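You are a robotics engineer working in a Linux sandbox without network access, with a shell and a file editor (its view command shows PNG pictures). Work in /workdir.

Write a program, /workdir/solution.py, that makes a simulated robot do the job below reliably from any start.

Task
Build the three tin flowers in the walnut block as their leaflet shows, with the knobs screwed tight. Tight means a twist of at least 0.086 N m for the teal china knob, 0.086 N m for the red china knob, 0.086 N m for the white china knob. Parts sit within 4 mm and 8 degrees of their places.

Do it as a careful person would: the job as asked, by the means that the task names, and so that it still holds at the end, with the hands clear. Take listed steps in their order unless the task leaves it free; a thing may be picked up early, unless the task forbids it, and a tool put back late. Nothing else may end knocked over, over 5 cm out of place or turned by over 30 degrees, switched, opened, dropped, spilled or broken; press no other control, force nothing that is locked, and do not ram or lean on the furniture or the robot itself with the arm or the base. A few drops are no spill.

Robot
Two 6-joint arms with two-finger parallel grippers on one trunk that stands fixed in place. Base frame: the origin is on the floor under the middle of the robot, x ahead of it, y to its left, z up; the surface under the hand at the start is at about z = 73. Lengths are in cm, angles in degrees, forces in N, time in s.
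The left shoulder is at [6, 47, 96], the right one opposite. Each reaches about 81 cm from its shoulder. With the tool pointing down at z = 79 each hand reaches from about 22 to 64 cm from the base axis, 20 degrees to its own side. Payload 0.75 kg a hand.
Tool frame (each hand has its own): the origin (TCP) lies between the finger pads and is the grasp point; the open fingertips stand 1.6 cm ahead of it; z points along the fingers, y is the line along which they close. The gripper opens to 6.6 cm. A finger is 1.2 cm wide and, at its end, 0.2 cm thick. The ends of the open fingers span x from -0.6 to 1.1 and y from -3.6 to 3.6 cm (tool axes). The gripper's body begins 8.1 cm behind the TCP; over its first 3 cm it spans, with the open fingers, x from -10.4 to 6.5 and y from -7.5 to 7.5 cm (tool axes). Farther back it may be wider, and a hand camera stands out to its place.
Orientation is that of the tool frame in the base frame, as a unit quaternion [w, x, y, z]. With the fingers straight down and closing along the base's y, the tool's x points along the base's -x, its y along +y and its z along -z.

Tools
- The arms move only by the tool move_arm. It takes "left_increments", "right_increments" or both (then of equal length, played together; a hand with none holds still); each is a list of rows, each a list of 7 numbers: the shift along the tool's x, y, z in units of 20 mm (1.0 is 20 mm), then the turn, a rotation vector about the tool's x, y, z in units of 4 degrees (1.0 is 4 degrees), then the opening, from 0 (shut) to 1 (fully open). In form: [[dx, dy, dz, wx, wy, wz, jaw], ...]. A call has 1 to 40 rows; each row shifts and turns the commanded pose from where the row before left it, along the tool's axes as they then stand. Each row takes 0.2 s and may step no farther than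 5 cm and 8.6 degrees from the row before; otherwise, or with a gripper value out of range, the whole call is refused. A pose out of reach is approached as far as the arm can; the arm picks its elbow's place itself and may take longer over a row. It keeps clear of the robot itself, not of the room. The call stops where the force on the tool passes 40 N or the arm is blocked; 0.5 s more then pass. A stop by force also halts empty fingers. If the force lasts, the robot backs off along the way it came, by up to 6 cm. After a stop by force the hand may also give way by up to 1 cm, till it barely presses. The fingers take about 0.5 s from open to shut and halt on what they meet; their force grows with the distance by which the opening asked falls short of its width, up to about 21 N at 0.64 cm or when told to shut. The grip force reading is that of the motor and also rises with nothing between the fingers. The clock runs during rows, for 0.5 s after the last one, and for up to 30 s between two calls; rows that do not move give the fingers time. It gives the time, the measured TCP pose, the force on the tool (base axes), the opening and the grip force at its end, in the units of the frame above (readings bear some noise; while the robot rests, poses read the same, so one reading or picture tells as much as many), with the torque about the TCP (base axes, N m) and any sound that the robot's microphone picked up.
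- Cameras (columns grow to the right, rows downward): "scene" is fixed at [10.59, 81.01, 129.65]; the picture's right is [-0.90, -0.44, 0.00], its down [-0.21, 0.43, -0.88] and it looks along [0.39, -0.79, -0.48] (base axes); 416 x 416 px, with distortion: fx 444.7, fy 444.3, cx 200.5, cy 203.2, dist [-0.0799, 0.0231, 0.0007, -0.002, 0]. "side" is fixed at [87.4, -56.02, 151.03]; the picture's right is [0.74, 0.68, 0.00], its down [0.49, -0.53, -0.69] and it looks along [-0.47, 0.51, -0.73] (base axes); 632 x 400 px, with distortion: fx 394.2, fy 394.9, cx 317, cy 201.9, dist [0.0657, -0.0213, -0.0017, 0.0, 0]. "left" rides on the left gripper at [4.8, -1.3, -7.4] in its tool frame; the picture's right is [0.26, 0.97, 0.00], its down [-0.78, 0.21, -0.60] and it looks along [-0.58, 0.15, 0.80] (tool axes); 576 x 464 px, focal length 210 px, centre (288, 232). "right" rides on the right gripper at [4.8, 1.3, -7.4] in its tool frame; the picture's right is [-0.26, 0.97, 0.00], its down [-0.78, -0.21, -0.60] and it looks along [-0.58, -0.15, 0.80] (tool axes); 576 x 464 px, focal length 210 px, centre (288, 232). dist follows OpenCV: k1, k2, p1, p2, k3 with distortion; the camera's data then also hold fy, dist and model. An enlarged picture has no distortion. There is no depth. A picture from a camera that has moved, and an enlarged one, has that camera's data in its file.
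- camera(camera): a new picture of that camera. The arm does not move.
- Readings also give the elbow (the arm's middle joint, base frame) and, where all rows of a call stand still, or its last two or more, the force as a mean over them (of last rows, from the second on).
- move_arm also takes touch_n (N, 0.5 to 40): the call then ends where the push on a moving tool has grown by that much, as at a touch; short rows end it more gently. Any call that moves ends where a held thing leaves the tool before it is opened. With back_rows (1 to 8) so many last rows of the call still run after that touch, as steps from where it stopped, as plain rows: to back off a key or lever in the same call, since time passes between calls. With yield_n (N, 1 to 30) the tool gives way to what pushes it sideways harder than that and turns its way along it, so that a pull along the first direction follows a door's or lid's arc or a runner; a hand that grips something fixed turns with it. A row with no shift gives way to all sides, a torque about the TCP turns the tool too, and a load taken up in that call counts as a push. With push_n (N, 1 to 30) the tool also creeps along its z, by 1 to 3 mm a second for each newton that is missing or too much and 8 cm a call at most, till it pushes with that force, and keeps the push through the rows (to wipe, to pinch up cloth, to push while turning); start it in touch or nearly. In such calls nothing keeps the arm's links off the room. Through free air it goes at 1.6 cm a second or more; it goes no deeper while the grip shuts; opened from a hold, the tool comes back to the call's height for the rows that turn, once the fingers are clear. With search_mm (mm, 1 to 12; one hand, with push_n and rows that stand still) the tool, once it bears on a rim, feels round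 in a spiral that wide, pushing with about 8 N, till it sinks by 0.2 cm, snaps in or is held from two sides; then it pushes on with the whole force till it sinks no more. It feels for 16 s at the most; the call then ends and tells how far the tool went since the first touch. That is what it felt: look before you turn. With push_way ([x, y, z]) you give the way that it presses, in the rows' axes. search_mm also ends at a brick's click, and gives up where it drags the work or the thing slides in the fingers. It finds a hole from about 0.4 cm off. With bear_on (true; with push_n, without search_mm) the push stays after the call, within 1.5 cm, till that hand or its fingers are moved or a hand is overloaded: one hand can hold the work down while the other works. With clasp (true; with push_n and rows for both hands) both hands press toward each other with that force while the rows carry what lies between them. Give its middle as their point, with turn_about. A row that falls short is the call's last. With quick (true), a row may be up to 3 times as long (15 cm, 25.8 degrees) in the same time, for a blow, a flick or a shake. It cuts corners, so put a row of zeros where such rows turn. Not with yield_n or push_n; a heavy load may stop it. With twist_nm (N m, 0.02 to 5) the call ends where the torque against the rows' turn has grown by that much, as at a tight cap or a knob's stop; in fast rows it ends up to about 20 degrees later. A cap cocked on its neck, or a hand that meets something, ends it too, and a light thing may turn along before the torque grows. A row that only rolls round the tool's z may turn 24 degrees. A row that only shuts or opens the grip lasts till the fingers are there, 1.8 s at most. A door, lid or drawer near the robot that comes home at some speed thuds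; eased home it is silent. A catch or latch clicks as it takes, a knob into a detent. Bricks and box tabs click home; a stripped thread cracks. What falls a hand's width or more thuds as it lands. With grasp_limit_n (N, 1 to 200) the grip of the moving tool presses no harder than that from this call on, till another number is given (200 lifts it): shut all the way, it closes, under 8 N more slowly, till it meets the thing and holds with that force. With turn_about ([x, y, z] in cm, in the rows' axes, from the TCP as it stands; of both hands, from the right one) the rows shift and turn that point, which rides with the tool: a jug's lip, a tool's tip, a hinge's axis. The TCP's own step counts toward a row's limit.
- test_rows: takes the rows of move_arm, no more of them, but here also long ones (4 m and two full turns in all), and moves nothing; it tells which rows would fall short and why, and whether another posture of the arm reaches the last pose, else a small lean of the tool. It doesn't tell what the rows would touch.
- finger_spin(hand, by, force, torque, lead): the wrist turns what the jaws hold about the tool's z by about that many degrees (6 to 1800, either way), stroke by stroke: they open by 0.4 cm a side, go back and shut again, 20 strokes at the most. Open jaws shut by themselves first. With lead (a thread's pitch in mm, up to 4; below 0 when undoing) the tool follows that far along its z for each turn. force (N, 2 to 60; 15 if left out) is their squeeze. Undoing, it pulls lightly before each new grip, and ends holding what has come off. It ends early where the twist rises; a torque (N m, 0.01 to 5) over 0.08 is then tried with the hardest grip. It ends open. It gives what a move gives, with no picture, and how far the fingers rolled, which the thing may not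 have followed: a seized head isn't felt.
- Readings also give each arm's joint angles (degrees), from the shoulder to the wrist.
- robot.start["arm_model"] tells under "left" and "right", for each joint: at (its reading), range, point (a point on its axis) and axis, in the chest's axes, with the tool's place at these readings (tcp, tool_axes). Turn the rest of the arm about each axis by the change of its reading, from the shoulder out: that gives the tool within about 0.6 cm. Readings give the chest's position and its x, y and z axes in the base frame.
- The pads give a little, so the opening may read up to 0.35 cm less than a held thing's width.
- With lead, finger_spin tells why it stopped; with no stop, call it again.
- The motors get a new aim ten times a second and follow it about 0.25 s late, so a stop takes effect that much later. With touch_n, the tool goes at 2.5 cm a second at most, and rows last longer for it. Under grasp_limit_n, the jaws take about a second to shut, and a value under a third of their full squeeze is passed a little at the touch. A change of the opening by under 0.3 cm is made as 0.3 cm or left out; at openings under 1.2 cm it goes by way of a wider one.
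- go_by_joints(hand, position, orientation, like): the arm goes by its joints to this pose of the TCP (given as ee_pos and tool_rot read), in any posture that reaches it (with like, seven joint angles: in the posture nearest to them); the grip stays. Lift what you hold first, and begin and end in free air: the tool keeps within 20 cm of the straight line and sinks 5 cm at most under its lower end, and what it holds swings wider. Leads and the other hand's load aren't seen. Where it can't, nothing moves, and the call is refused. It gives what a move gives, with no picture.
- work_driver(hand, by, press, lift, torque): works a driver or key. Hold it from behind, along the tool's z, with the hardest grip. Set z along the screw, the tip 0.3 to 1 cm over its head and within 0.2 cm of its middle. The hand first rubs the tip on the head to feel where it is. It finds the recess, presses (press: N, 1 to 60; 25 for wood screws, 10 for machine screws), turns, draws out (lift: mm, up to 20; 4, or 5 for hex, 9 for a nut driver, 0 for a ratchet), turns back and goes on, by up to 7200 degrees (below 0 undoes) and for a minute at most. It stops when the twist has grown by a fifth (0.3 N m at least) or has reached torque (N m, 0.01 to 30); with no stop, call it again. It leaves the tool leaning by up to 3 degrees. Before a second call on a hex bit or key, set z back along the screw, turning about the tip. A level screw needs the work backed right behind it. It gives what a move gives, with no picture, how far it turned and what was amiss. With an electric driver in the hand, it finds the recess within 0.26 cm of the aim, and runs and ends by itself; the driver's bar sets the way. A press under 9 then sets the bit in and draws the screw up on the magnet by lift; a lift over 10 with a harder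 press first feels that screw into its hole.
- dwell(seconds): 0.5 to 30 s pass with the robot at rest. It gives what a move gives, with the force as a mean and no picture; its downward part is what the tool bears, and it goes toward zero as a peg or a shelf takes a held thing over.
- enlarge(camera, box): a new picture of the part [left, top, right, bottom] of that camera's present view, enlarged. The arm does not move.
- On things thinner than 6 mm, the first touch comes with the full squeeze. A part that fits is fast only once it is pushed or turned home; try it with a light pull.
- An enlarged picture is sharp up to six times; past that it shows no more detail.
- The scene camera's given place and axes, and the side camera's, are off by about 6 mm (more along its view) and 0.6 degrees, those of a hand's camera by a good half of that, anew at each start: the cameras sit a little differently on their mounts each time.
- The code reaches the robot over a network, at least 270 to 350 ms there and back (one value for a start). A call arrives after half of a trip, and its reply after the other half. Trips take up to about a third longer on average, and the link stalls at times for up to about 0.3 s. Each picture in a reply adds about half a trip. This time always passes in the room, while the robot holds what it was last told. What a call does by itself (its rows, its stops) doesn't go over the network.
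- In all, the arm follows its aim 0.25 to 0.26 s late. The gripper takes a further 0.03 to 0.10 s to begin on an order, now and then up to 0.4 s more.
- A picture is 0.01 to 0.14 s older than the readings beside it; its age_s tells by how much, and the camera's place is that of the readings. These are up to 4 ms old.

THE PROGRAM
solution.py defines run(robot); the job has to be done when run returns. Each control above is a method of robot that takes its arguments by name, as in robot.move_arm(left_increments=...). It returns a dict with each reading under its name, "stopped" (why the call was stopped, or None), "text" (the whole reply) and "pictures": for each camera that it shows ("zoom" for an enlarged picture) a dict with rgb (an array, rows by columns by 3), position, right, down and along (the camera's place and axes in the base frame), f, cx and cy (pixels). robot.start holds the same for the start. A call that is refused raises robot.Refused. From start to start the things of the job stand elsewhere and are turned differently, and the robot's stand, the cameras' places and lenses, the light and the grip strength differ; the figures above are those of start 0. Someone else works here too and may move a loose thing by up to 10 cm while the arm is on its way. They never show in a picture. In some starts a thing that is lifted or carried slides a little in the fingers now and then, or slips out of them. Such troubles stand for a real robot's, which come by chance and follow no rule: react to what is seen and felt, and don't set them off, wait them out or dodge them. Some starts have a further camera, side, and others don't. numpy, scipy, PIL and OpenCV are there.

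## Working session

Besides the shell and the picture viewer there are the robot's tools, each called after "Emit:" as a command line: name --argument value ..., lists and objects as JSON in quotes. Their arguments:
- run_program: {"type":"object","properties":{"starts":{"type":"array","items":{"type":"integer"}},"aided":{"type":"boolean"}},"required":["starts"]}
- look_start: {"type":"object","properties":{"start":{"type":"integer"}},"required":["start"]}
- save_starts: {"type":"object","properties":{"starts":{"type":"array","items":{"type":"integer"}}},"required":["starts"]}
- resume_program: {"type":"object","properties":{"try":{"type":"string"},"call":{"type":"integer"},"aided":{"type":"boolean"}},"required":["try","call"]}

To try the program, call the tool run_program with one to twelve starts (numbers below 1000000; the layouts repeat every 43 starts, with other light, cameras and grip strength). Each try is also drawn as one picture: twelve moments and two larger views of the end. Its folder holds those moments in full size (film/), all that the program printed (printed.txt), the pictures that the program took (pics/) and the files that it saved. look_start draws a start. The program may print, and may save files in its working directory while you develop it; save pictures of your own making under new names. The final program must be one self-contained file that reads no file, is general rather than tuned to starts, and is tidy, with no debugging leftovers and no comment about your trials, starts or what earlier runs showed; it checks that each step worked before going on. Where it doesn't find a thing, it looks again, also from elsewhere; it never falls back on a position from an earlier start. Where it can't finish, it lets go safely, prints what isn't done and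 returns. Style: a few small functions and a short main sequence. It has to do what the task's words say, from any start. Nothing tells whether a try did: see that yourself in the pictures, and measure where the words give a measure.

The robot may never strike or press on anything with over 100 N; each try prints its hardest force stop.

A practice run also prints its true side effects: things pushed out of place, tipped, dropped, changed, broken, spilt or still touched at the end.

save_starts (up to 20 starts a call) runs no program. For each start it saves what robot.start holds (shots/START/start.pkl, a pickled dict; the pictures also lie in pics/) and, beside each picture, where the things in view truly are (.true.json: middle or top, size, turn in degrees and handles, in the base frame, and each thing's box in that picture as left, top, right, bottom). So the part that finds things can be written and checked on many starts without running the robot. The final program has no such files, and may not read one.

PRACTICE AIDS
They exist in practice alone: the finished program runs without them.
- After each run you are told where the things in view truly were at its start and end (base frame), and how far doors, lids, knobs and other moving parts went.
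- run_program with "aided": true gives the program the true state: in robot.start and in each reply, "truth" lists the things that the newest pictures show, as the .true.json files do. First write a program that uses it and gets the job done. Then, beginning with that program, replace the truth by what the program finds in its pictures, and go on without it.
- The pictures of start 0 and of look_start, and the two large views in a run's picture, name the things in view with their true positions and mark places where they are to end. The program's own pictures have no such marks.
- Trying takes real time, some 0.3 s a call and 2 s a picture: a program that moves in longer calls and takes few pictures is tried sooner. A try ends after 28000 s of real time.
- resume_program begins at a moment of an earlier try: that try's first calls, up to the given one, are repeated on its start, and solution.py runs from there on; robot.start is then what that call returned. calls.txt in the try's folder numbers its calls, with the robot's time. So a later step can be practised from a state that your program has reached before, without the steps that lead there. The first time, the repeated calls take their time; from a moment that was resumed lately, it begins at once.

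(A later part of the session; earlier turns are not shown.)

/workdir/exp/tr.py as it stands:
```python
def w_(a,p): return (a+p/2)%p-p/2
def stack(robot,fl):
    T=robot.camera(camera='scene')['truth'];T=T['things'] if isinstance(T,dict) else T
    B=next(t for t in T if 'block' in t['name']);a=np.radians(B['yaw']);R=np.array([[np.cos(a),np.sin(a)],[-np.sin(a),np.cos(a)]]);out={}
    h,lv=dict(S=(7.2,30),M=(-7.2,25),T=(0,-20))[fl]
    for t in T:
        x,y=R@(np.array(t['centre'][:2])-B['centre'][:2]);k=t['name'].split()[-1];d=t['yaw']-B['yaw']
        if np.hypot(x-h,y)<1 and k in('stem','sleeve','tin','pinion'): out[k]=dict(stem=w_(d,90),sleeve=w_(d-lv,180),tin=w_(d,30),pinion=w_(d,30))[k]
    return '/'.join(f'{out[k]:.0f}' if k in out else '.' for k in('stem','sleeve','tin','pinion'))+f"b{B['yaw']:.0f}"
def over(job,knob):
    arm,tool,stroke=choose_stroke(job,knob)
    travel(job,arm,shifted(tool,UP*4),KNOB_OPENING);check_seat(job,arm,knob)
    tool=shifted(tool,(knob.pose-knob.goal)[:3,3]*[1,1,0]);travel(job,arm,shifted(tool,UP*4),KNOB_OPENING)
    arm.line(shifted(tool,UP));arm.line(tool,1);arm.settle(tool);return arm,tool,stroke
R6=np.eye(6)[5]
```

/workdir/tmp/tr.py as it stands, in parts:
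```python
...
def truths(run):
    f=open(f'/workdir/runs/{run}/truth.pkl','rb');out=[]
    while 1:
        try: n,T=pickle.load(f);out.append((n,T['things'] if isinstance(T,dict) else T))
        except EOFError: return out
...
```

View /workdir/tmp/m.jpg

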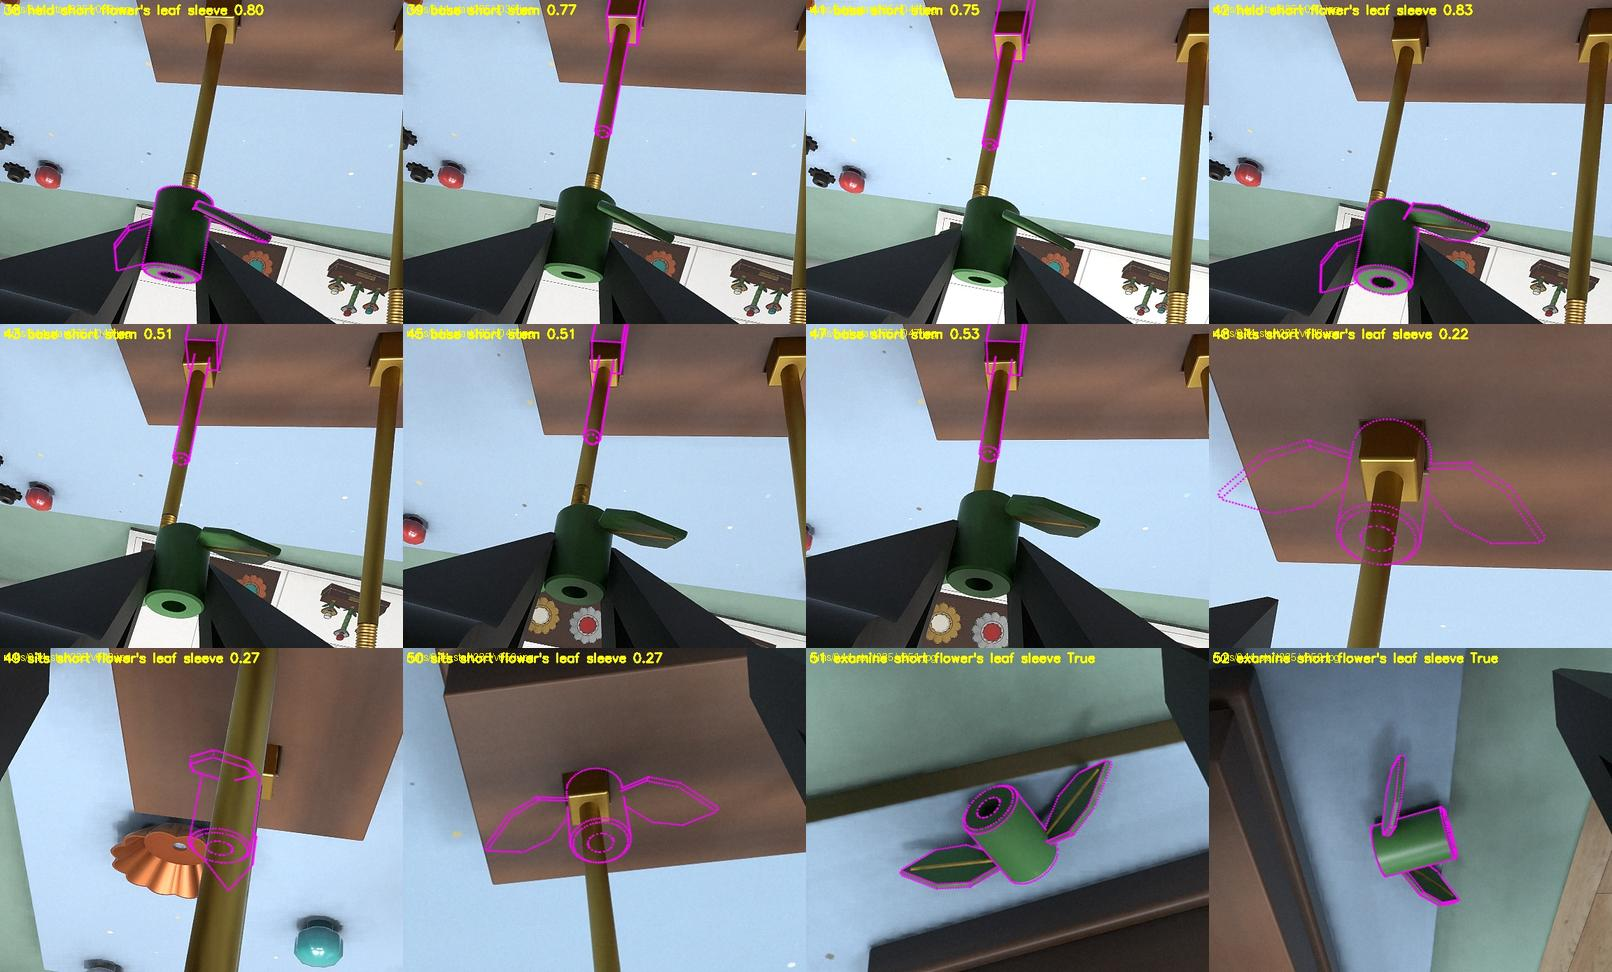

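View /workdir/tmp/m2.jpg

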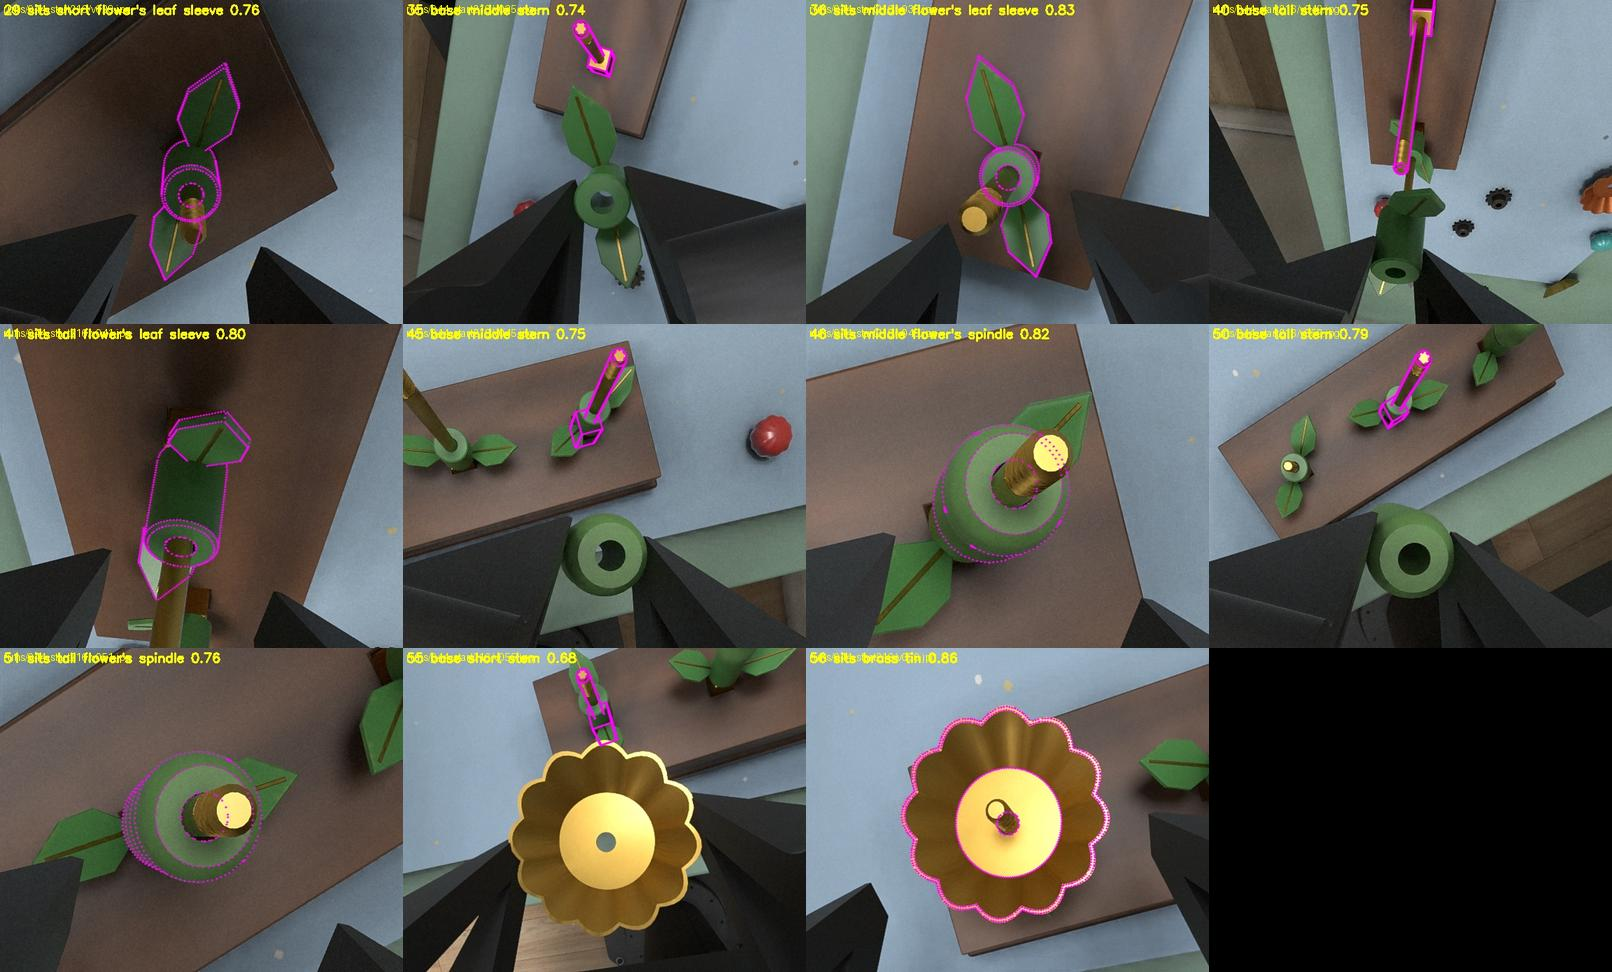

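```bash
cd /workdir; sed -n '1,/checkpoint tall stem/p' runs/044_start235/log.txt | cut -c1-220; python3 - <<'E'
import sys;sys.path.insert(0,'tmp')
from tr import *
for n,T in truths('044_start235'):
    if n in(2,) or 170<n<470:
        s=[(t['name'],np.round(t['centre'],1).tolist()) for t in T if 'stem' in t['name'] or 'block' in t['name']]
        if s and (n<3 or n>170 and n%1==0 and not 265<n<400): print(n,s)
E
```

```text
[138] surveyed block [ 4.89 -4.42 -0.01] 159.10 missing () tilted ((short flower's leaf sleeve 15) (tall flower's pinion 46)) 
[144] examine short flower's leaf sleeve True 15.00 d[ 0.03 -0.07 -0.07] r[0.1 0.3 0.5]  #1 #2 #3
[151] examine tall flower's pinion True 45.82 d[-0.02 -0.01 -0.01] r[-0.1  0.1  0.6]  #4 #5 #6
[151] == checkpoint survey cpu 45 t 279.8 
[151] pick middle flower's leaf sleeve left [-4.57 12.42  0.  ] tilt 0.03 lean 0.00 az 180 
[154]    seen 0.79 d[-0.02 -0.02 -0.  ] r[-0.   0.  -0.1]  #7
[159]    at [ 0.05 -0.01 -0.03] 
[161]    width 1.51 
[163]    held middle flower's leaf sleeve 0.82 d[ 0.03 -0.03 -0.02] r[-0.1 -0.  -0. ]  #8
[163] set down middle flower's leaf sleeve [-9.  20.4  0. ] 0.00 0.00 
[167] pick middle flower's spindle left [-12.79   7.04   0.  ] tilt 0.05 lean 0.00 az 210 
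[169]    seen 0.77 d[-0.03 -0.01  0.01] r[ 0.1 -0.1 15.6]  #9
[171]    at [0.01 0.04 0.  ] 
[173]    width 1.76 
[175]    held middle flower's spindle 0.87 d[-0.01 -0.01  0.06] r[-0.2 -0.  -0.1]  #10
[175] set down middle flower's spindle [-10.2  28.8   0. ] 0.00 0.00 
[179] drag right 11 12 (1 0 1) 
[182]    base block 0.80 d[ 0.04  0.07 -0.  ] r[ 0.   0.  -0.1]  #11
[186]    pinch 5.91 [ 0.15  0.24 -0.18] 
[187]    dragged d[ 1.01 -0.21 -0.09] r[-0.9  1.2  0.4] 5.91 0.02 
[188]    dragged d[ 0.92 -0.17 -0.08] r[-1.1  1.   0.2] 5.91 0.04 
[189]    dragged d[ 0.83 -0.08 -0.11] r[-1.   0.5  0.2] 5.91 0.04 
[190]    dragged d[ 1.06 -0.09 -0.1 ] r[-1.1  0.9  0.2] 5.91 0.03 
[191]    dragged d[ 1.08  0.02 -0.12] r[-1.3  0.7  0.3] 5.91 0.02 
[192]    dragged d[ 1.14  0.01 -0.1 ] r[-1.1  0.7  0.7] 5.91 0.04 
[193]    dragged d[ 1.13  0.   -0.11] r[-1.   0.7  0.8] 5.91 0.03 
[194]    dragged d[ 1.08 -0.01 -0.14] r[-1.   0.4  0.8] 5.91 0.02 
[195]    dragged d[ 1.24 -0.04 -0.1 ] r[-1.   0.5  1.1] 5.91 0.05 
[196]    dragged d[ 1.09  0.03 -0.1 ] r[-1.   0.4  1. ] 5.91 0.06 
[197]    dragged d[ 1.12  0.05 -0.1 ] r[-0.7  0.4  1. ] 5.91 0.06 
[198]    dragged d[ 1.09  0.11 -0.1 ] r[-0.7  0.3  1.1] 5.91 0.07 
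[201]    base block 0.76 d[ 0.13 -0.12 -0.  ] r[ 0.  -0.   2.3]  #12
[201] == checkpoint block cpu 53 t 391.9 
[201] fetch short stem ((left True 0.83) (right True inf)) (0.00 0.08) 
[201] pick short stem left [12.   18.01 -0.  ] tilt 0.02 lean 22.50 az 105 
[204]    seen 0.84 d[ 0.06 -0.01  0.  ] r[-0.1 -0.   0.9]  #13
[210]    at [ 0.06 -0.01 -0.05] 
[212]    width 0.50 
[214]    held short stem 0.79 d[ 0.19 -0.05  0.  ] r[ 1.8 -0.2  1. ]  #14
[214]    seat 0.35 release 0.00 heading 17.30 
[216]    held short stem 0.80 d[ 0.01  0.02 -0.  ] r[ 0.2  0.2 -0.2]  #15
[216]    base block 0.90 d[-0.02  0.06 -0.  ] r[0. 0. 0.]  #16
[219]    above [-0.04 -0.02  0.5 ] 
[220]    engage [ 0.12 -0.04 -0.7 ] (4.10 -10.40 -1.10) 0.50 
[221]    home [0.04 0.05 0.22] (1.40 -2.50 -0.40) 0.50 [-64.46  37.55  81.73  19.53  57.58 -96.13] 
[224]    sits short stem 0.79 (0.05 0.00)  #17
[224] == checkpoint short stem cpu 56 t 438.6 
[224] fetch middle stem ((left True 1.02) (right True inf)) (0.61 0.00) 
[224] pick middle stem left [12.03 31.02 -0.  ] tilt 0.01 lean 22.50 az 30 
[226]    seen 0.85 d[-0.02 -0.15  0.  ] r[-0.1 -0.   1.1]  #18
[232]    at [ 0.02  0.07 -0.12] 
[234]    width 0.50 
[236]    held middle stem 0.86 d[ 0.1  -0.02 -0.04] r[ 0.8 -0.5 -0.9]  #19
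[236]    seat 0.74 release 0.00 heading -55.35 
[238]    held middle stem 0.84 d[-0.03  0.01 -0.02] r[-0.1 -0.1 -0. ]  #20
[238]    base block 0.81 d[-0.1   0.01 -0.  ] r[ 0. -0. -0.]  #21
[244]    above [0.02 0.08 0.58] 
[245]    engage [-0.06  0.07 -0.81] (-8.90 19.60 -4.00) 0.50 
[246]    home [-0.03 -0.04  0.03] (5.40 -11.00 1.60) 0.50 [-63.85  51.05  54.52   0.2   50.23 -12.28] 
[249]    sits middle stem 0.84 (0.00 0.00)  #22
[249] == checkpoint middle stem cpu 62 t 491.7 
[249] fetch tall stem ((left True 0.09) (right True inf)) (0.05 0.00) 
[249] pick tall stem left [12.   24.53 -0.  ] tilt 0.08 lean -7.50 az 270 
[251]    seen 0.81 d[-0.02 -0.03 -0.  ] r[-0.3 -0.1 -0.3]  #23
[254]    at [0.05 0.01 0.11] 
[256]    width 0.48 
[258]    held tall stem 0.72 d[-0.02  0.02 -2.5 ] r[0.2 0.3 0.8]  #24
[261] TROUBLE the tall stem slides in the fingers ((left [-29.92  40.41  59.92  -0.03  71.33 147.33] 2.58)) 
[400] surveyed block [-9.55  1.98 -0.  ] -86.49 missing () tilted ((short flower's leaf sleeve 14) (tall flower's pinion 43)) 
[406] examine short flower's leaf sleeve True 14.49 d[ 0.04 -0.01 -0.08] r[  -0.2   -0.  -180. ]  #25 #26 #27
[413] examine tall flower's pinion True 43.39 d[-0.03  0.01  0.03] r[ 0.1  0.2 30.1]  #28 #29 #30
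[413] fetch tall stem ((left True 0.09) (right True inf)) (0.05 0.00) 
[413] pick tall stem left [12.01 24.49 -0.  ] tilt 0.03 lean -7.50 az 180 
[416]    seen 0.83 d[ 0.04 -0.1  -0.  ] r[-0.1 -0.   0.8]  #31
[422]    at [-0.01 -0.07  0.  ] 
[424]    width 0.48 
[426]    held tall stem 0.86 d[ 0.03  0.02 -0.  ] r[ 0.2  0.2 -0. ]  #32
[426]    seat 0.05 release 0.00 heading 93.47 
[428]    held tall stem 0.75 d[ 0.03  0.07 -0.01] r[-0.  -0.1 -0.6]  #33
[428]    base block 0.83 d[-0.03  0.01  0.  ] r[-0.   0.  -0.1]  #34
[431]    above [-0.02 -0.01  0.53] 
[432]    engage [ 0.02 -0.07 -0.72] (6.10 -11.40 1.10) 0.48 
[433]    home [0.1  0.01 0.17] (3.90 -7.30 0.30) 0.48 [ -58.63   44.88   61.25   -7.5    64.19 -153.51] 
[436]    sits tall stem 0.80 (-0.05 -0.00)  #35
[436] == checkpoint tall stem cpu 113 t 854.4 
2 [('walnut block', [48.9, -9.4, 76.1]), ('middle stem', [56.0, 26.0, 79.7]), ('tall stem', [56.0, 19.5, 81.3]), ('short stem', [56.0, 13.0, 78.1])]
175 [('walnut block', [48.9, -9.4, 76.1]), ('middle stem', [56.0, 26.0, 79.7]), ('tall stem', [56.0, 19.5, 81.3]), ('short stem', [56.0, 13.0, 78.1])]
182 [('walnut block', [48.9, -9.4, 76.1]), ('middle stem', [56.0, 26.0, 79.7]), ('tall stem', [56.0, 19.5, 81.3]), ('short stem', [56.0, 13.0, 78.1])]
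201 [('walnut block', [34.4, -3.0, 76.1]), ('middle stem', [56.0, 26.0, 79.7]), ('tall stem', [56.0, 19.5, 81.3]), ('short stem', [56.0, 13.0, 78.1])]
204 [('walnut block', [34.4, -3.0, 76.1]), ('middle stem', [56.0, 26.0, 79.7]), ('tall stem', [56.0, 19.5, 81.3]), ('short stem', [56.0, 13.0, 78.1])]
214 [('walnut block', [34.4, -3.0, 76.1]), ('middle stem', [56.0, 26.0, 79.7]), ('tall stem', [56.0, 19.5, 81.3]), ('short stem', [55.8, 13.1, 80.6])]
216 [('walnut block', [34.4, -3.0, 76.1]), ('middle stem', [56.0, 26.0, 79.7]), ('tall stem', [56.0, 19.5, 81.3]), ('short stem', [34.2, 4.2, 85.0])]
224 [('walnut block', [34.4, -3.0, 76.1]), ('middle stem', [56.0, 26.0, 79.7]), ('tall stem', [56.0, 19.5, 81.3]), ('short stem', [34.0, 4.2, 79.7])]
226 [('walnut block', [34.4, -3.0, 76.1]), ('middle stem', [56.0, 26.0, 79.7]), ('tall stem', [56.0, 19.5, 81.3]), ('short stem', [34.0, 4.2, 79.7])]
236 [('walnut block', [34.4, -3.0, 76.1]), ('middle stem', [55.9, 26.0, 82.4]), ('tall stem', [56.0, 19.5, 81.3]), ('short stem', [34.0, 4.2, 79.7])]
238 [('walnut block', [34.4, -3.0, 76.1]), ('middle stem', [35.2, -10.6, 87.6]), ('tall stem', [56.0, 19.5, 81.3]), ('short stem', [34.0, 4.2, 79.7])]
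249 [('walnut block', [34.4, -3.0, 76.1]), ('middle stem', [34.8, -10.2, 81.3]), ('tall stem', [56.0, 19.5, 81.3]), ('short stem', [34.0, 4.2, 79.7])]
251 [('walnut block', [34.4, -3.0, 76.1]), ('middle stem', [34.8, -10.2, 81.3]), ('tall stem', [56.0, 19.5, 81.3]), ('short stem', [34.0, 4.2, 79.7])]
258 [('walnut block', [34.4, -3.0, 76.1]), ('middle stem', [34.8, -10.2, 81.3]), ('tall stem', [56.0, 19.4, 81.3]), ('short stem', [34.0, 4.2, 79.7])]
402 [('walnut block', [34.4, -3.0, 76.1]), ('middle stem', [34.8, -10.2, 81.3]), ('tall stem', [56.0, 19.4, 81.3]), ('short stem', [34.0, 4.2, 79.7])]
404 [('walnut block', [34.4, -3.0, 76.1]), ('middle stem', [34.8, -10.2, 81.3]), ('tall stem', [56.0, 19.4, 81.3]), ('short stem', [34.0, 4.2, 79.7])]
406 [('walnut block', [34.4, -3.0, 76.1]), ('middle stem', [34.8, -10.2, 81.3]), ('tall stem', [56.0, 19.4, 81.3]), ('short stem', [34.0, 4.2, 79.7])]
409 [('walnut block', [34.4, -3.0, 76.1]), ('middle stem', [34.8, -10.2, 81.3]), ('tall stem', [56.0, 19.4, 81.3]), ('short stem', [34.0, 4.2, 79.7])]
411 [('walnut block', [34.4, -3.0, 76.1]), ('middle stem', [34.8, -10.2, 81.3]), ('tall stem', [56.0, 19.4, 81.3]), ('short stem', [34.0, 4.2, 79.7])]
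413 [('walnut block', [34.4, -3.0, 76.1]), ('middle stem', [34.8, -10.2, 81.3]), ('tall stem', [56.0, 19.4, 81.3]), ('short stem', [34.0, 4.2, 79.7])]
416 [('walnut block', [34.4, -3.0, 76.1]), ('middle stem', [34.8, -10.2, 81.3]), ('tall stem', [56.0, 19.4, 81.3]), ('short stem', [34.0, 4.2, 79.7])]
426 [('walnut block', [34.4, -3.0, 76.1]), ('middle stem', [34.8, -10.2, 81.3]), ('tall stem', [56.0, 19.5, 83.8]), ('short stem', [34.0, 4.2, 79.7])]
428 [('walnut block', [34.4, -3.0, 76.1]), ('middle stem', [34.8, -10.2, 81.3]), ('tall stem', [33.9, 1.2, 88.8]), ('short stem', [34.0, 4.2, 79.7])]
436 [('walnut block', [34.4, -3.0, 76.1]), ('middle stem', [34.8, -10.2, 81.3]), ('tall stem', [34.4, -3.0, 82.9]), ('short stem', [34.0, 4.2, 79.7])]
438 [('walnut block', [34.4, -3.0, 76.1]), ('middle stem', [34.8, -10.2, 81.3]), ('tall stem', [34.4, -3.0, 82.9]), ('short stem', [34.0, 4.2, 79.7])]
444 [('walnut block', [34.4, -3.0, 76.1]), ('middle stem', [34.8, -10.2, 81.3]), ('tall stem', [34.4, -3.0, 82.9]), ('short stem', [34.0, 4.2, 79.7])]
446 [('walnut block', [34.4, -3.0, 76.1]), ('middle stem', [34.8, -10.2, 81.3]), ('tall stem', [34.4, -3.0, 82.9]), ('short stem', [34.0, 4.2, 79.7])]
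457 [('walnut block', [34.8, -3.1, 76.1]), ('middle stem', [35.5, -10.3, 81.3]), ('tall stem', [34.9, -3.0, 82.9]), ('short stem', [34.2, 4.1, 79.7])]
468 [('walnut block', [35.4, -3.4, 76.1]), ('middle stem', [36.4, -10.5, 81.3]), ('tall stem', [35.5, -3.4, 82.9]), ('short stem', [34.5, 3.8, 79.7])]
```

```bash
cd /workdir; cat src/g_find.py src/d_view.py; cat tmp/dat.py; ls runs | tail -60 | tr '\n' ' '
```

```text
# ---------------------------------------------------------------- finding things

CELL = 0.4
GROUND = grid(np.arange(-19.8, 36, CELL), np.arange(-60, 48, CELL), [0])[:, :, 0]
AROUND = lathe([(3, -1), (1.5, 2)], np.arange(0, 360, 45)).reshape(-1, 3)


def floor(points):
    """The height of the mat or the table under these points."""
    return np.where((np.abs(points[..., 0]) < MAT_SIDES[0]) & (np.abs(points[..., 1]) < MAT_SIDES[1]), 0, TABLE_Z)


def skin_of(solids):
    return np.concatenate([apply(pose, shape.skin) for shape, pose in solids])


def room(spots, solids):
    """How far these spots are from the nearest of these solids, seen from above (10 at most)."""
    return np.minimum(cKDTree(skin_of(solids)[:, :2]).query(spots[..., :2], distance_upper_bound=10)[0], 10)


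def evidence(views, paint, points):
    """How far the views agree that these points are inside a thing of this paint (1) or in free air (-1)."""
    total, weight = np.zeros(points.shape[:-1]), np.full(points.shape[:-1], 2.0)
    outline = grid(*np.c_[points.reshape(-1, 3).min(0), points.reshape(-1, 3).max(0)]).reshape(-1, 3)
    for view in views:
        corners = view.project(outline)
        if np.all(corners.max(0) > 0) and np.all(corners.min(0) < view.size):
            column, row = np.moveaxis(np.clip(view.project(points) + 1.5, 0, view.size + 1).astype(int), -1, 0)
            votes = np.pad(view.votes(paint), 1)[row, column] * view.focal / length(points - view.pose[:3, 3])
            total, weight = total + votes, weight + np.abs(votes)
    return total / weight


def look_up(volume, corner, points):
    cells = np.clip(np.round((points - corner) / CELL).astype(int), 0, np.array(volume.shape) - 1)
    return volume[cells[..., 0], cells[..., 1], cells[..., 2]]


def find_leaflet(views):
    """The pose of the leaflet's stand, from the patch of table that it hides beyond the mat."""
    hidden = evidence(views, "any", GROUND[:, :, None] + UP * TABLE_Z)
    inside = np.array([(0.6, y, 0) for y in range(-20, 21)] + [(x, y, 0) for x in range(1, 6) for y in (-20.3, 20.3)])
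    outside = np.where(inside[:, :1] < 1, inside * [-1, 1, 1], inside * [1, 1.08, 1])
    spots, best = grid(np.arange(17, 33, CELL), np.arange(-15, 15, CELL), [TABLE_Z]).reshape(-1, 1, 3), []
    for rotation in map(yawed, range(-30, 31)):
        inner, outer = (look_up(hidden, GROUND[0, 0], spots + rim @ rotation.T).mean(1) for rim in (inside, outside))
        best.append((np.max(inner - outer), frame(spots[np.argmax(inner - outer), 0], rotation)))
    return max(best, key=lambda trial: trial[0])[1]


def painted(views, paint, spots):
    """The evidence of a paint just over these spots of the ground."""
    return np.max([evidence(views, paint, spots + UP * (floor(spots)[..., None] + z)) for z in (0.3, 0.9, 1.5)], 0)


def peak(strength):
    """The spot where a map of the ground is strongest; None if it is weak everywhere."""
    smooth = ndimage.gaussian_filter(strength, 0.7 / CELL) * (strength > 0.15)
    spot = GROUND.reshape(-1, 3)[smooth.argmax()]
    return spot + UP * (floor(spot) + 1) if smooth.max() > 0.15 else None


def peaks(strength):
    found = []
    while len(found) < 20 and (spot := peak(strength)) is not None:
        found.append(spot)
        strength = strength * (length(GROUND - spot) > 4)
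    return found


def best_views(views, points, count=3):
    """Views that show these points large, and from different sides."""
    rays = np.array([points.mean(0) - view.pose[:3, 3] for view in views])
    merits = np.array([view.shows(view.project(points)).mean() ** 3 * view.focal for view in views]) / length(rays)
    merits, chosen = merits * np.clip(-unit(rays)[:, 2] * 4 - 1.8, 0.1, 1), []
    while len(chosen) < count and merits.max() > 0.3:
        chosen.append(views[merits.argmax()])
        merits = merits * np.clip(length(unit(rays) - unit(rays[merits.argmax()])) / 0.7, 0, 1)
    return chosen


def misfit_map(view, paint, spot, others):
    """For each pixel, how badly a point of a thing of this paint near this spot would lie there."""
    votes, pixel = view.votes(paint), length(spot - view.pose[:3, 3]) / view.focal
    costs = 0
    for weight, mask in ((0.4, (votes > 0) > view.cover(others)), (0.6, votes > -1)):
        mask = cv2.morphologyEx(mask.astype(np.uint8), cv2.MORPH_CLOSE, np.ones((int(0.2 / pixel) | 1,) * 2))
        distance = cv2.distanceTransform(1 - mask, cv2.DIST_L2, 3) - cv2.distanceTransform(mask, cv2.DIST_L2, 3)
        costs = costs + weight * np.sqrt(np.clip(distance * pixel + 0.1, 0.03, 2))
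    return costs


def guess(shape, tilts, spots, views, maps):
    """The pose, on the ground near these spots and within these tilts, that keeps a shape inside its outlines best."""
    chance, count = np.random.default_rng(0), 1500
    trials = np.c_[chance.choice(spots[:, :2], count),
                   chance.uniform([0, tilts[0], 0], [360, tilts[1], 360], (count, 3))]
    for size in np.geomspace(0.7, 0.04, 16):
        rotations = euler("ZYZ", *trials.T[2:])
        points = (shape.corners - shape.middle) @ np.swapaxes(rotations, 1, 2) + (trials[:, :3] * [1, 1, 0])[:, None]
        lifts = (floor(points) - points[..., 2]).max(1)
        points[..., 2] += lifts[:, None]
        best = np.argsort(sum(sample(costs, view.project(points)).mean(1) for view, costs in zip(views, maps)))[:20]
        pose = frame([*trials[best[0], :2], lifts[best[0]]], rotations[best[0]]) @ frame(-shape.middle)
        steps = size * np.r_[0.7, 0.7, np.full(3, 70 / shape.radius)]
        trials = np.r_[trials[best], np.repeat(trials[best], 10, 0) + steps * chance.standard_normal((200, 5))]
        trials[:, 3] = trials[:, 3].clip(*tilts)
    return pose


def explained(views, paint, shape, pose, others):
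    """The area of its paint that a solid covers in the views, less that of the bare ground."""
    areas = []
    for view in views:
        ray = apply(inverse(view.pose) @ pose, shape.middle)
        covered = view.cover([(shape, pose)]) > view.cover(others)
        areas.append(np.sum(view.votes(paint) * covered) * ray[2] ** 3 / length(ray) / view.focal ** 2)
    return np.mean(areas)


def fit_lying(shape, pose, views, others, slack=0.15):
    """Fit a thing that lies on the ground, from more than one turn about its own axis."""
    angle, flat = min(6, 20 / shape.radius), abs(pose[2, 2]) > 0.999
    spread = [slack, slack, *((0.02, 0.3, 0.3) if flat else (0.1, angle, angle)), angle]
    spins = (0, 180 / shape.fold) if shape.fold > 4 else (0,)
    return best_fit(shape, pose @ frame(rotation=yawed(spins)), views, spread, others=others)


def fit_rolled_knob(pose, views, others):
    """A knob's outline is nearly a ball's, so try its edges at each way in which it can have rolled over."""
    middle = apply(pose, KNOB.middle) * [1, 1, 0]
    ways = euler("ZY", np.arange(0, 360, 30), [[55], [90]]).reshape(-1, 3, 3)
    starts = frame(middle + UP * (floor(middle) + 1.27), ways) @ frame(-KNOB.middle)
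    return best_fit(KNOB, starts, views, [0.15, 0.15, 0.1, 10, 10, 10], others=others)


def identify(views, paint, shapes, spots, spot, others):
    """Which of these shapes lies at a spot, and how; None if none does."""
    maps, trials = [misfit_map(view, paint, spot, others) for view in views], []
    for shape in dict.fromkeys(shapes):
        near = spots[length((spots - spot)[:, :2]) < shape.radius]
        for tilts in shape.rests:
            pose = guess(shape, tilts, near, views, maps)
            trials.append((explained(views, paint, shape, pose, others) * (0.93 if np.ptp(tilts) else 1), shape, pose))
    best, merit, best_share = None, 0, 0
    for area, shape, pose in sorted(trials, key=lambda trial: -trial[0]):
        if area > max(merit / 0.8, 0.7 * max(trial[0] for trial in trials)):
            pose, share = fit_lying(shape, pose, views, others)
            if area * share > merit and share > 0.3:
                best, merit, best_share = (shape, pose), area * share, share
    if best and best[0] is KNOB and best_share < 0.75:
        pose, share = fit_rolled_knob(best[1], views, others)
        best = (KNOB, pose) if share > best_share + 0.05 * (tilt_of(best[1]) < 5) else best
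    return best


def locate(views, paint, shapes, region, others):
    """Explain what the views show of a paint, in a region of the ground, by these shapes."""
    strength = painted(views, paint, GROUND).clip(0) * region
    spots, found, shapes = GROUND[strength > 0.15], [], list(shapes)
    for _ in range(len(shapes) + 3):
        spot = peak(strength)
        if spot is None or not shapes:
            break
        seen_in = best_views(views, spot + AROUND)
        solid = seen_in and identify(seen_in, paint, shapes, spots, spot, [
            other for other in others + found if room(spot, [other]) < 8])
        if solid:
            found.append(solid)
            shapes.remove(solid[0])
        strength[room(GROUND, [solid]) < 0.7 if solid else length(GROUND - spot * [1, 1, 0]) < 2.5] = 0
    return found


def countersink_down(views, shape, pose):
    """A lying spindle's pose, turned end for end if need be: the countersink at its foot catches the light."""
    def gleam(end):
        low = heading_of(-end[2, :3]) + np.linspace(-45, 45, 19)
        arcs = apply(end, lathe([(radius, 0) for radius in (0.34, 0.36, 0.38, 0.4, 0.54)], low))
        facing = [view for view in views if unit(end[:3, 3] - view.pose[:3, 3]) @ end[:3, 2] > 0.15]
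        tones = [sample(tones_of(view), view.project(arcs)).mean((1, 2)) for view in facing]
        note("   gleam", [tone[:-1].max() - tone[-1] for tone in tones])
        return sum(tone[:-1].max() - tone[-1] - 0.04 for tone in tones)

    return max(pose, pose @ frame(UP * shape.height, turn([180, 0, 0])), key=gleam)


def plate_in_front(views, block):
    """The block's pose, turned so that the brass plate is on its -y face."""
    def brass(pose):
        patch = apply(pose, grid(np.linspace(-3, 3, 13), [-3.8], [2.3, 2.65, 3.0]).reshape(-1, 3))
        facing = [view for view in views if unit(patch.mean(0) - view.pose[:3, 3]) @ pose[:3, 1] > 0.2]
        return evidence(facing, "brass", patch).mean()

    return max(block, block @ frame(rotation=yawed(180)), key=brass)


# ---------------------------------------------------------------- pictures

def colour_of(rgb):
    """The hue, as log ratios of blue and of red to green (alike in light and shade), and the log brightness."""
    return np.log(np.maximum(rgb, 0) + 4) @ np.float32([[0, 1, 0], [-1, -1, 1], [1, 0, 0]])


def is_mat(colour):
    return (length(colour[..., :2]) < 0.07) & (colour[..., 2] > -1.1)


def is_table(colour):
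    return (length(colour[..., :2] - TABLE_HUE) < 0.09) & (colour[..., 2] > -1.2)


@lru_cache(8)
def tones_of(view):
    return cv2.GaussianBlur(np.log(view.rgb.astype(np.float32) + 25), (0, 0), 0.9)


def mat_colour(pictures):
    """The mat is the bluest large thing in sight; its colour gives a camera's cast and brightness."""
    rgb = np.concatenate([cv2.resize(picture, None, fx=0.25, fy=0.25, interpolation=cv2.INTER_AREA).reshape(-1, 3)
                          for picture in pictures]).astype(float)
    colours = colour_of(rgb[rgb.min(1) > 80])
    blueness = colours[:, 0] - colours[:, 1]
    centre = np.median(colours[blueness > np.percentile(blueness, 92)], 0)
    for _ in range(5):
        centre = np.median(colours[length((colours - centre)[:, :2]) < 0.04], 0)
    return centre.astype(np.float32)


class View:
    """A picture from a hand camera, with the state of the arm when it was taken."""

    def __init__(self, arm, picture):
        self.arm, self.joints, self.width, self.rgb = arm, arm.joints, arm.width, picture["rgb"]
        self.focal, self.centre = picture["f"], np.array([picture["cx"], picture["cy"]]) - 0.5
        self.size = np.array(self.rgb.shape[1::-1])
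        axes = Rotation.from_matrix(np.transpose([picture[name] for name in ("right", "down", "along")])).as_matrix()
        self.in_tool = inverse(arm.forward(arm.joints)) @ frame(picture["position"], axes)
        self.place()

    def place(self):
        """Work out the true poses with the arm's present calibration, and mask the fingers."""
        self.tool = self.arm.tool(self.joints)
        self.pose = self.tool @ self.in_tool @ self.arm.mount
        self.fingers = cv2.dilate(self.cover(fingers_at(self.tool, self.width)), np.ones((9, 9)))

    def project(self, points):
        local = (points - self.pose[:3, 3]) @ self.pose[:3, :3]
        return local[..., :2] / np.maximum(local[..., 2:], 0.5) * self.focal + self.centre

    def cover(self, solids):
        """Mask of the pixels that these solids cover."""
        mask = np.zeros(self.rgb.shape[:2], np.uint8)
        for shape, pose in solids:
            for corners in np.clip(self.project(apply(pose, shape.faces)), -3e4, 3e4):
                cv2.fillConvexPoly(mask, (corners * 16).astype(np.int32), 1, shift=4)
        return mask

    def takes_in(self, pixels):
        return np.all((pixels > 1) & (pixels < self.size - 2), -1)

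    def shows(self, pixels):
        return self.takes_in(pixels) & (sample(self.fingers, pixels, cv2.INTER_NEAREST) == 0)

    @cached_property
    def paints(self):
        """For each pixel one bit a paint that it may show, and a last bit for the bare mat or table."""
        colour = colour_of(cv2.GaussianBlur(self.rgb.astype(np.float32), (0, 0), 0.7)) - self.arm.cast
        colour[self.rgb.min(2) > 232] = GLARE
        polar = heading_of(colour) % 360, length(colour[..., :2]), colour[..., 2]
        masks = [np.all([(low < value) & (value < high) for value, (low, high) in zip(polar, ranges)], 0)
                 for ranges in PAINTS.values()]
        bare = [length(colour[..., :2] - TABLE_HUE * share) < 0.06 for share in (0, 0.35, 0.7, 1.05)]
        masks.append(np.any(bare, 0) & (colour[..., 2] > -0.9))
        return sum(mask.astype(np.uint16) << bit for bit, mask in enumerate(masks))

    def votes(self, paint):
        """A picture that is 1 for this paint, -1 for bare ground, a little under 0 for other things."""
        mine, bare = (self.paints >> bit & 1 > 0 for bit in (list(PAINTS).index(paint), len(PAINTS)))
        return np.where(bare, -1, np.where(mine, 1, -0.3)).astype(np.float32) * (self.fingers == 0)


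def snap(arm):
    arm.whole = View(arm, arm.robot.camera(camera=arm.side)["pictures"][arm.side])
    return arm.whole


def zoom(arm, points, margin=1.0):
    """An enlarged picture that takes in these points, but for any deep inside the hand, and so many cm around them."""
    whole, in_hand = arm.whole, apply(inverse(arm.pose), points)
    local = apply(inverse(whole.in_tool @ arm.mount), in_hand[in_hand[:, 2] >= min(-1.5, np.median(in_hand[:, 2]))])
    depths = np.maximum(local[:, 2:], 2)
    low = np.min((local[:, :2] - margin) / depths, 0) * whole.focal + whole.centre
    high = np.max((local[:, :2] + margin) / depths, 0) * whole.focal + whole.centre
    half = whole.size / 2 * np.clip(np.max((high - low) / whole.size), 1 / 6, 0.9)
    middle = np.clip((low + high) / 2, half, whole.size - half)
    window = [int(edge) for edge in np.r_[middle - half, middle + half].round()]
    return View(arm, arm.robot.enlarge(camera=arm.side, box=window)["pictures"]["zoom"])


def sample(image, pixels, how=cv2.INTER_LINEAR):
    if not pixels.size:
        return np.zeros(pixels.shape[:-1] + image.shape[2:], image.dtype)
    places = np.clip(pixels, -9, 3e4).astype(np.float32).reshape(len(pixels), -1, 2)
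    values = cv2.remap(image, places, None, how, borderMode=cv2.BORDER_REPLICATE)
    return values.reshape(pixels.shape[:-1] + image.shape[2:])


def refine(residuals, values, prior, spread, noise, rounds=3):
    """Robust least squares, with each value held near its prior by its spread."""
    values = np.array(values, float)
    for _ in range(rounds):
        errors = residuals(values) / noise
        slopes = np.array([(residuals(values + step) / noise - errors) * 1e3 for step in np.diag(spread) * 1e-3])
        start, change = (values - prior) / spread, np.zeros(len(values))
        for _ in range(4):
            weighted = slopes / (1 + (errors + change @ slopes) ** 2 / 4)
            change = -np.linalg.solve(weighted @ slopes.T + np.eye(len(values)), weighted @ errors + start)
        values += change * spread
    return values
from off import *
SH={'walnut block':BLOCK,'middle stem':MIDDLE_STEM,'tall stem':TALL_STEM,'short stem':SHORT_STEM,'leaf sleeve':SLEEVE,'short green spindle':SHORT_SPINDLE,'long green spindle':LONG_SPINDLE,'copper tart tin':TIN,'silver tart tin':TIN,'brass tart tin':TIN,'dark pinion':PINION,'teal china knob':KNOB}
NM={v:k for k,v in dict(block=BLOCK,sleeve=SLEEVE,shortsp=SHORT_SPINDLE,longsp=LONG_SPINDLE,tin=TIN,pinion=PINION,knob=KNOB,stem1=SHORT_STEM,stem2=MIDDLE_STEM,stem3=TALL_STEM).items()}
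def mtruth(s):
    T=json.load(open(f'/workdir/shots/{s%43}/pics/000_scene.true.json'))['things'];t=[t for t in T if t['name']=='tall stem'][0]
    G=frame([12,24.5,0])@inverse(frame([*t['centre'][:2],MAT_LEVEL],yawed(t['yaw']+90)))
    for t in T: t['c']=apply(G,t['centre']);t['y']=t['yaw']+heading_of(G[:3,0])
    return T
def data(run):
    D=pickle.load(open(f'/workdir/runs/{run}/data.pkl','rb'));arms=[]
    for d in D['arms']: a=Arm.__new__(Arm);a.__dict__.update(d);arms.append(a)
    def mk(d):
        v=View.__new__(View);v.__dict__.update(d);v.rgb=cv2.imdecode(d['png'],1);v.arm=arms[d['side']=='right'];del v.png;v.place();return v
    return arms,[mk(d) for d in D['wide']],[mk(d) for d in D['close']],D,mtruth(int(run.split('start')[1]))
def draw(v,items,text='',gain=1.2):
    im=np.clip(v.rgb*float(gain),0,255).astype('u1')
    for shape,pose,col in items:
        p=v.project(apply(pose,shape.edges(apply(inverse(pose),v.pose[:3,3]))[0]))
        for x,y in p: cv2.circle(im,(int(round(x*16)),int(round(y*16))),16,col,-1,cv2.LINE_AA,4)
    cv2.putText(im,text,(5,20),0,.7,(255,255,0),2);return im
034_start106 034_start109 034_start112 034_start87 034_start88 034_start89 034_start91 034_start93 034_start96 035_start100 035_start104 035_start107 035_start108 035_start110 035_start155 035_start86 035_start90 035_start92 035_start94 035_start95 035_start98 036_start173 036_start179 036_start180 036_start182 036_start192 036_start198 037_start216 037_start217 037_start220 037_start222 037_start225 037_start230 037_start232 037_start234 037_start235 037_start238 037_start241 037_start242 038_start235 039_start238 040_start238 041_start238 042_start230 043_start107 043_start222 043_start242 043_start86 044_start216 044_start225 044_start235 044_start238 044_start241 044_start242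 044_start266 044_start267 044_start269 044_start275 044_start279 044_start280 
```

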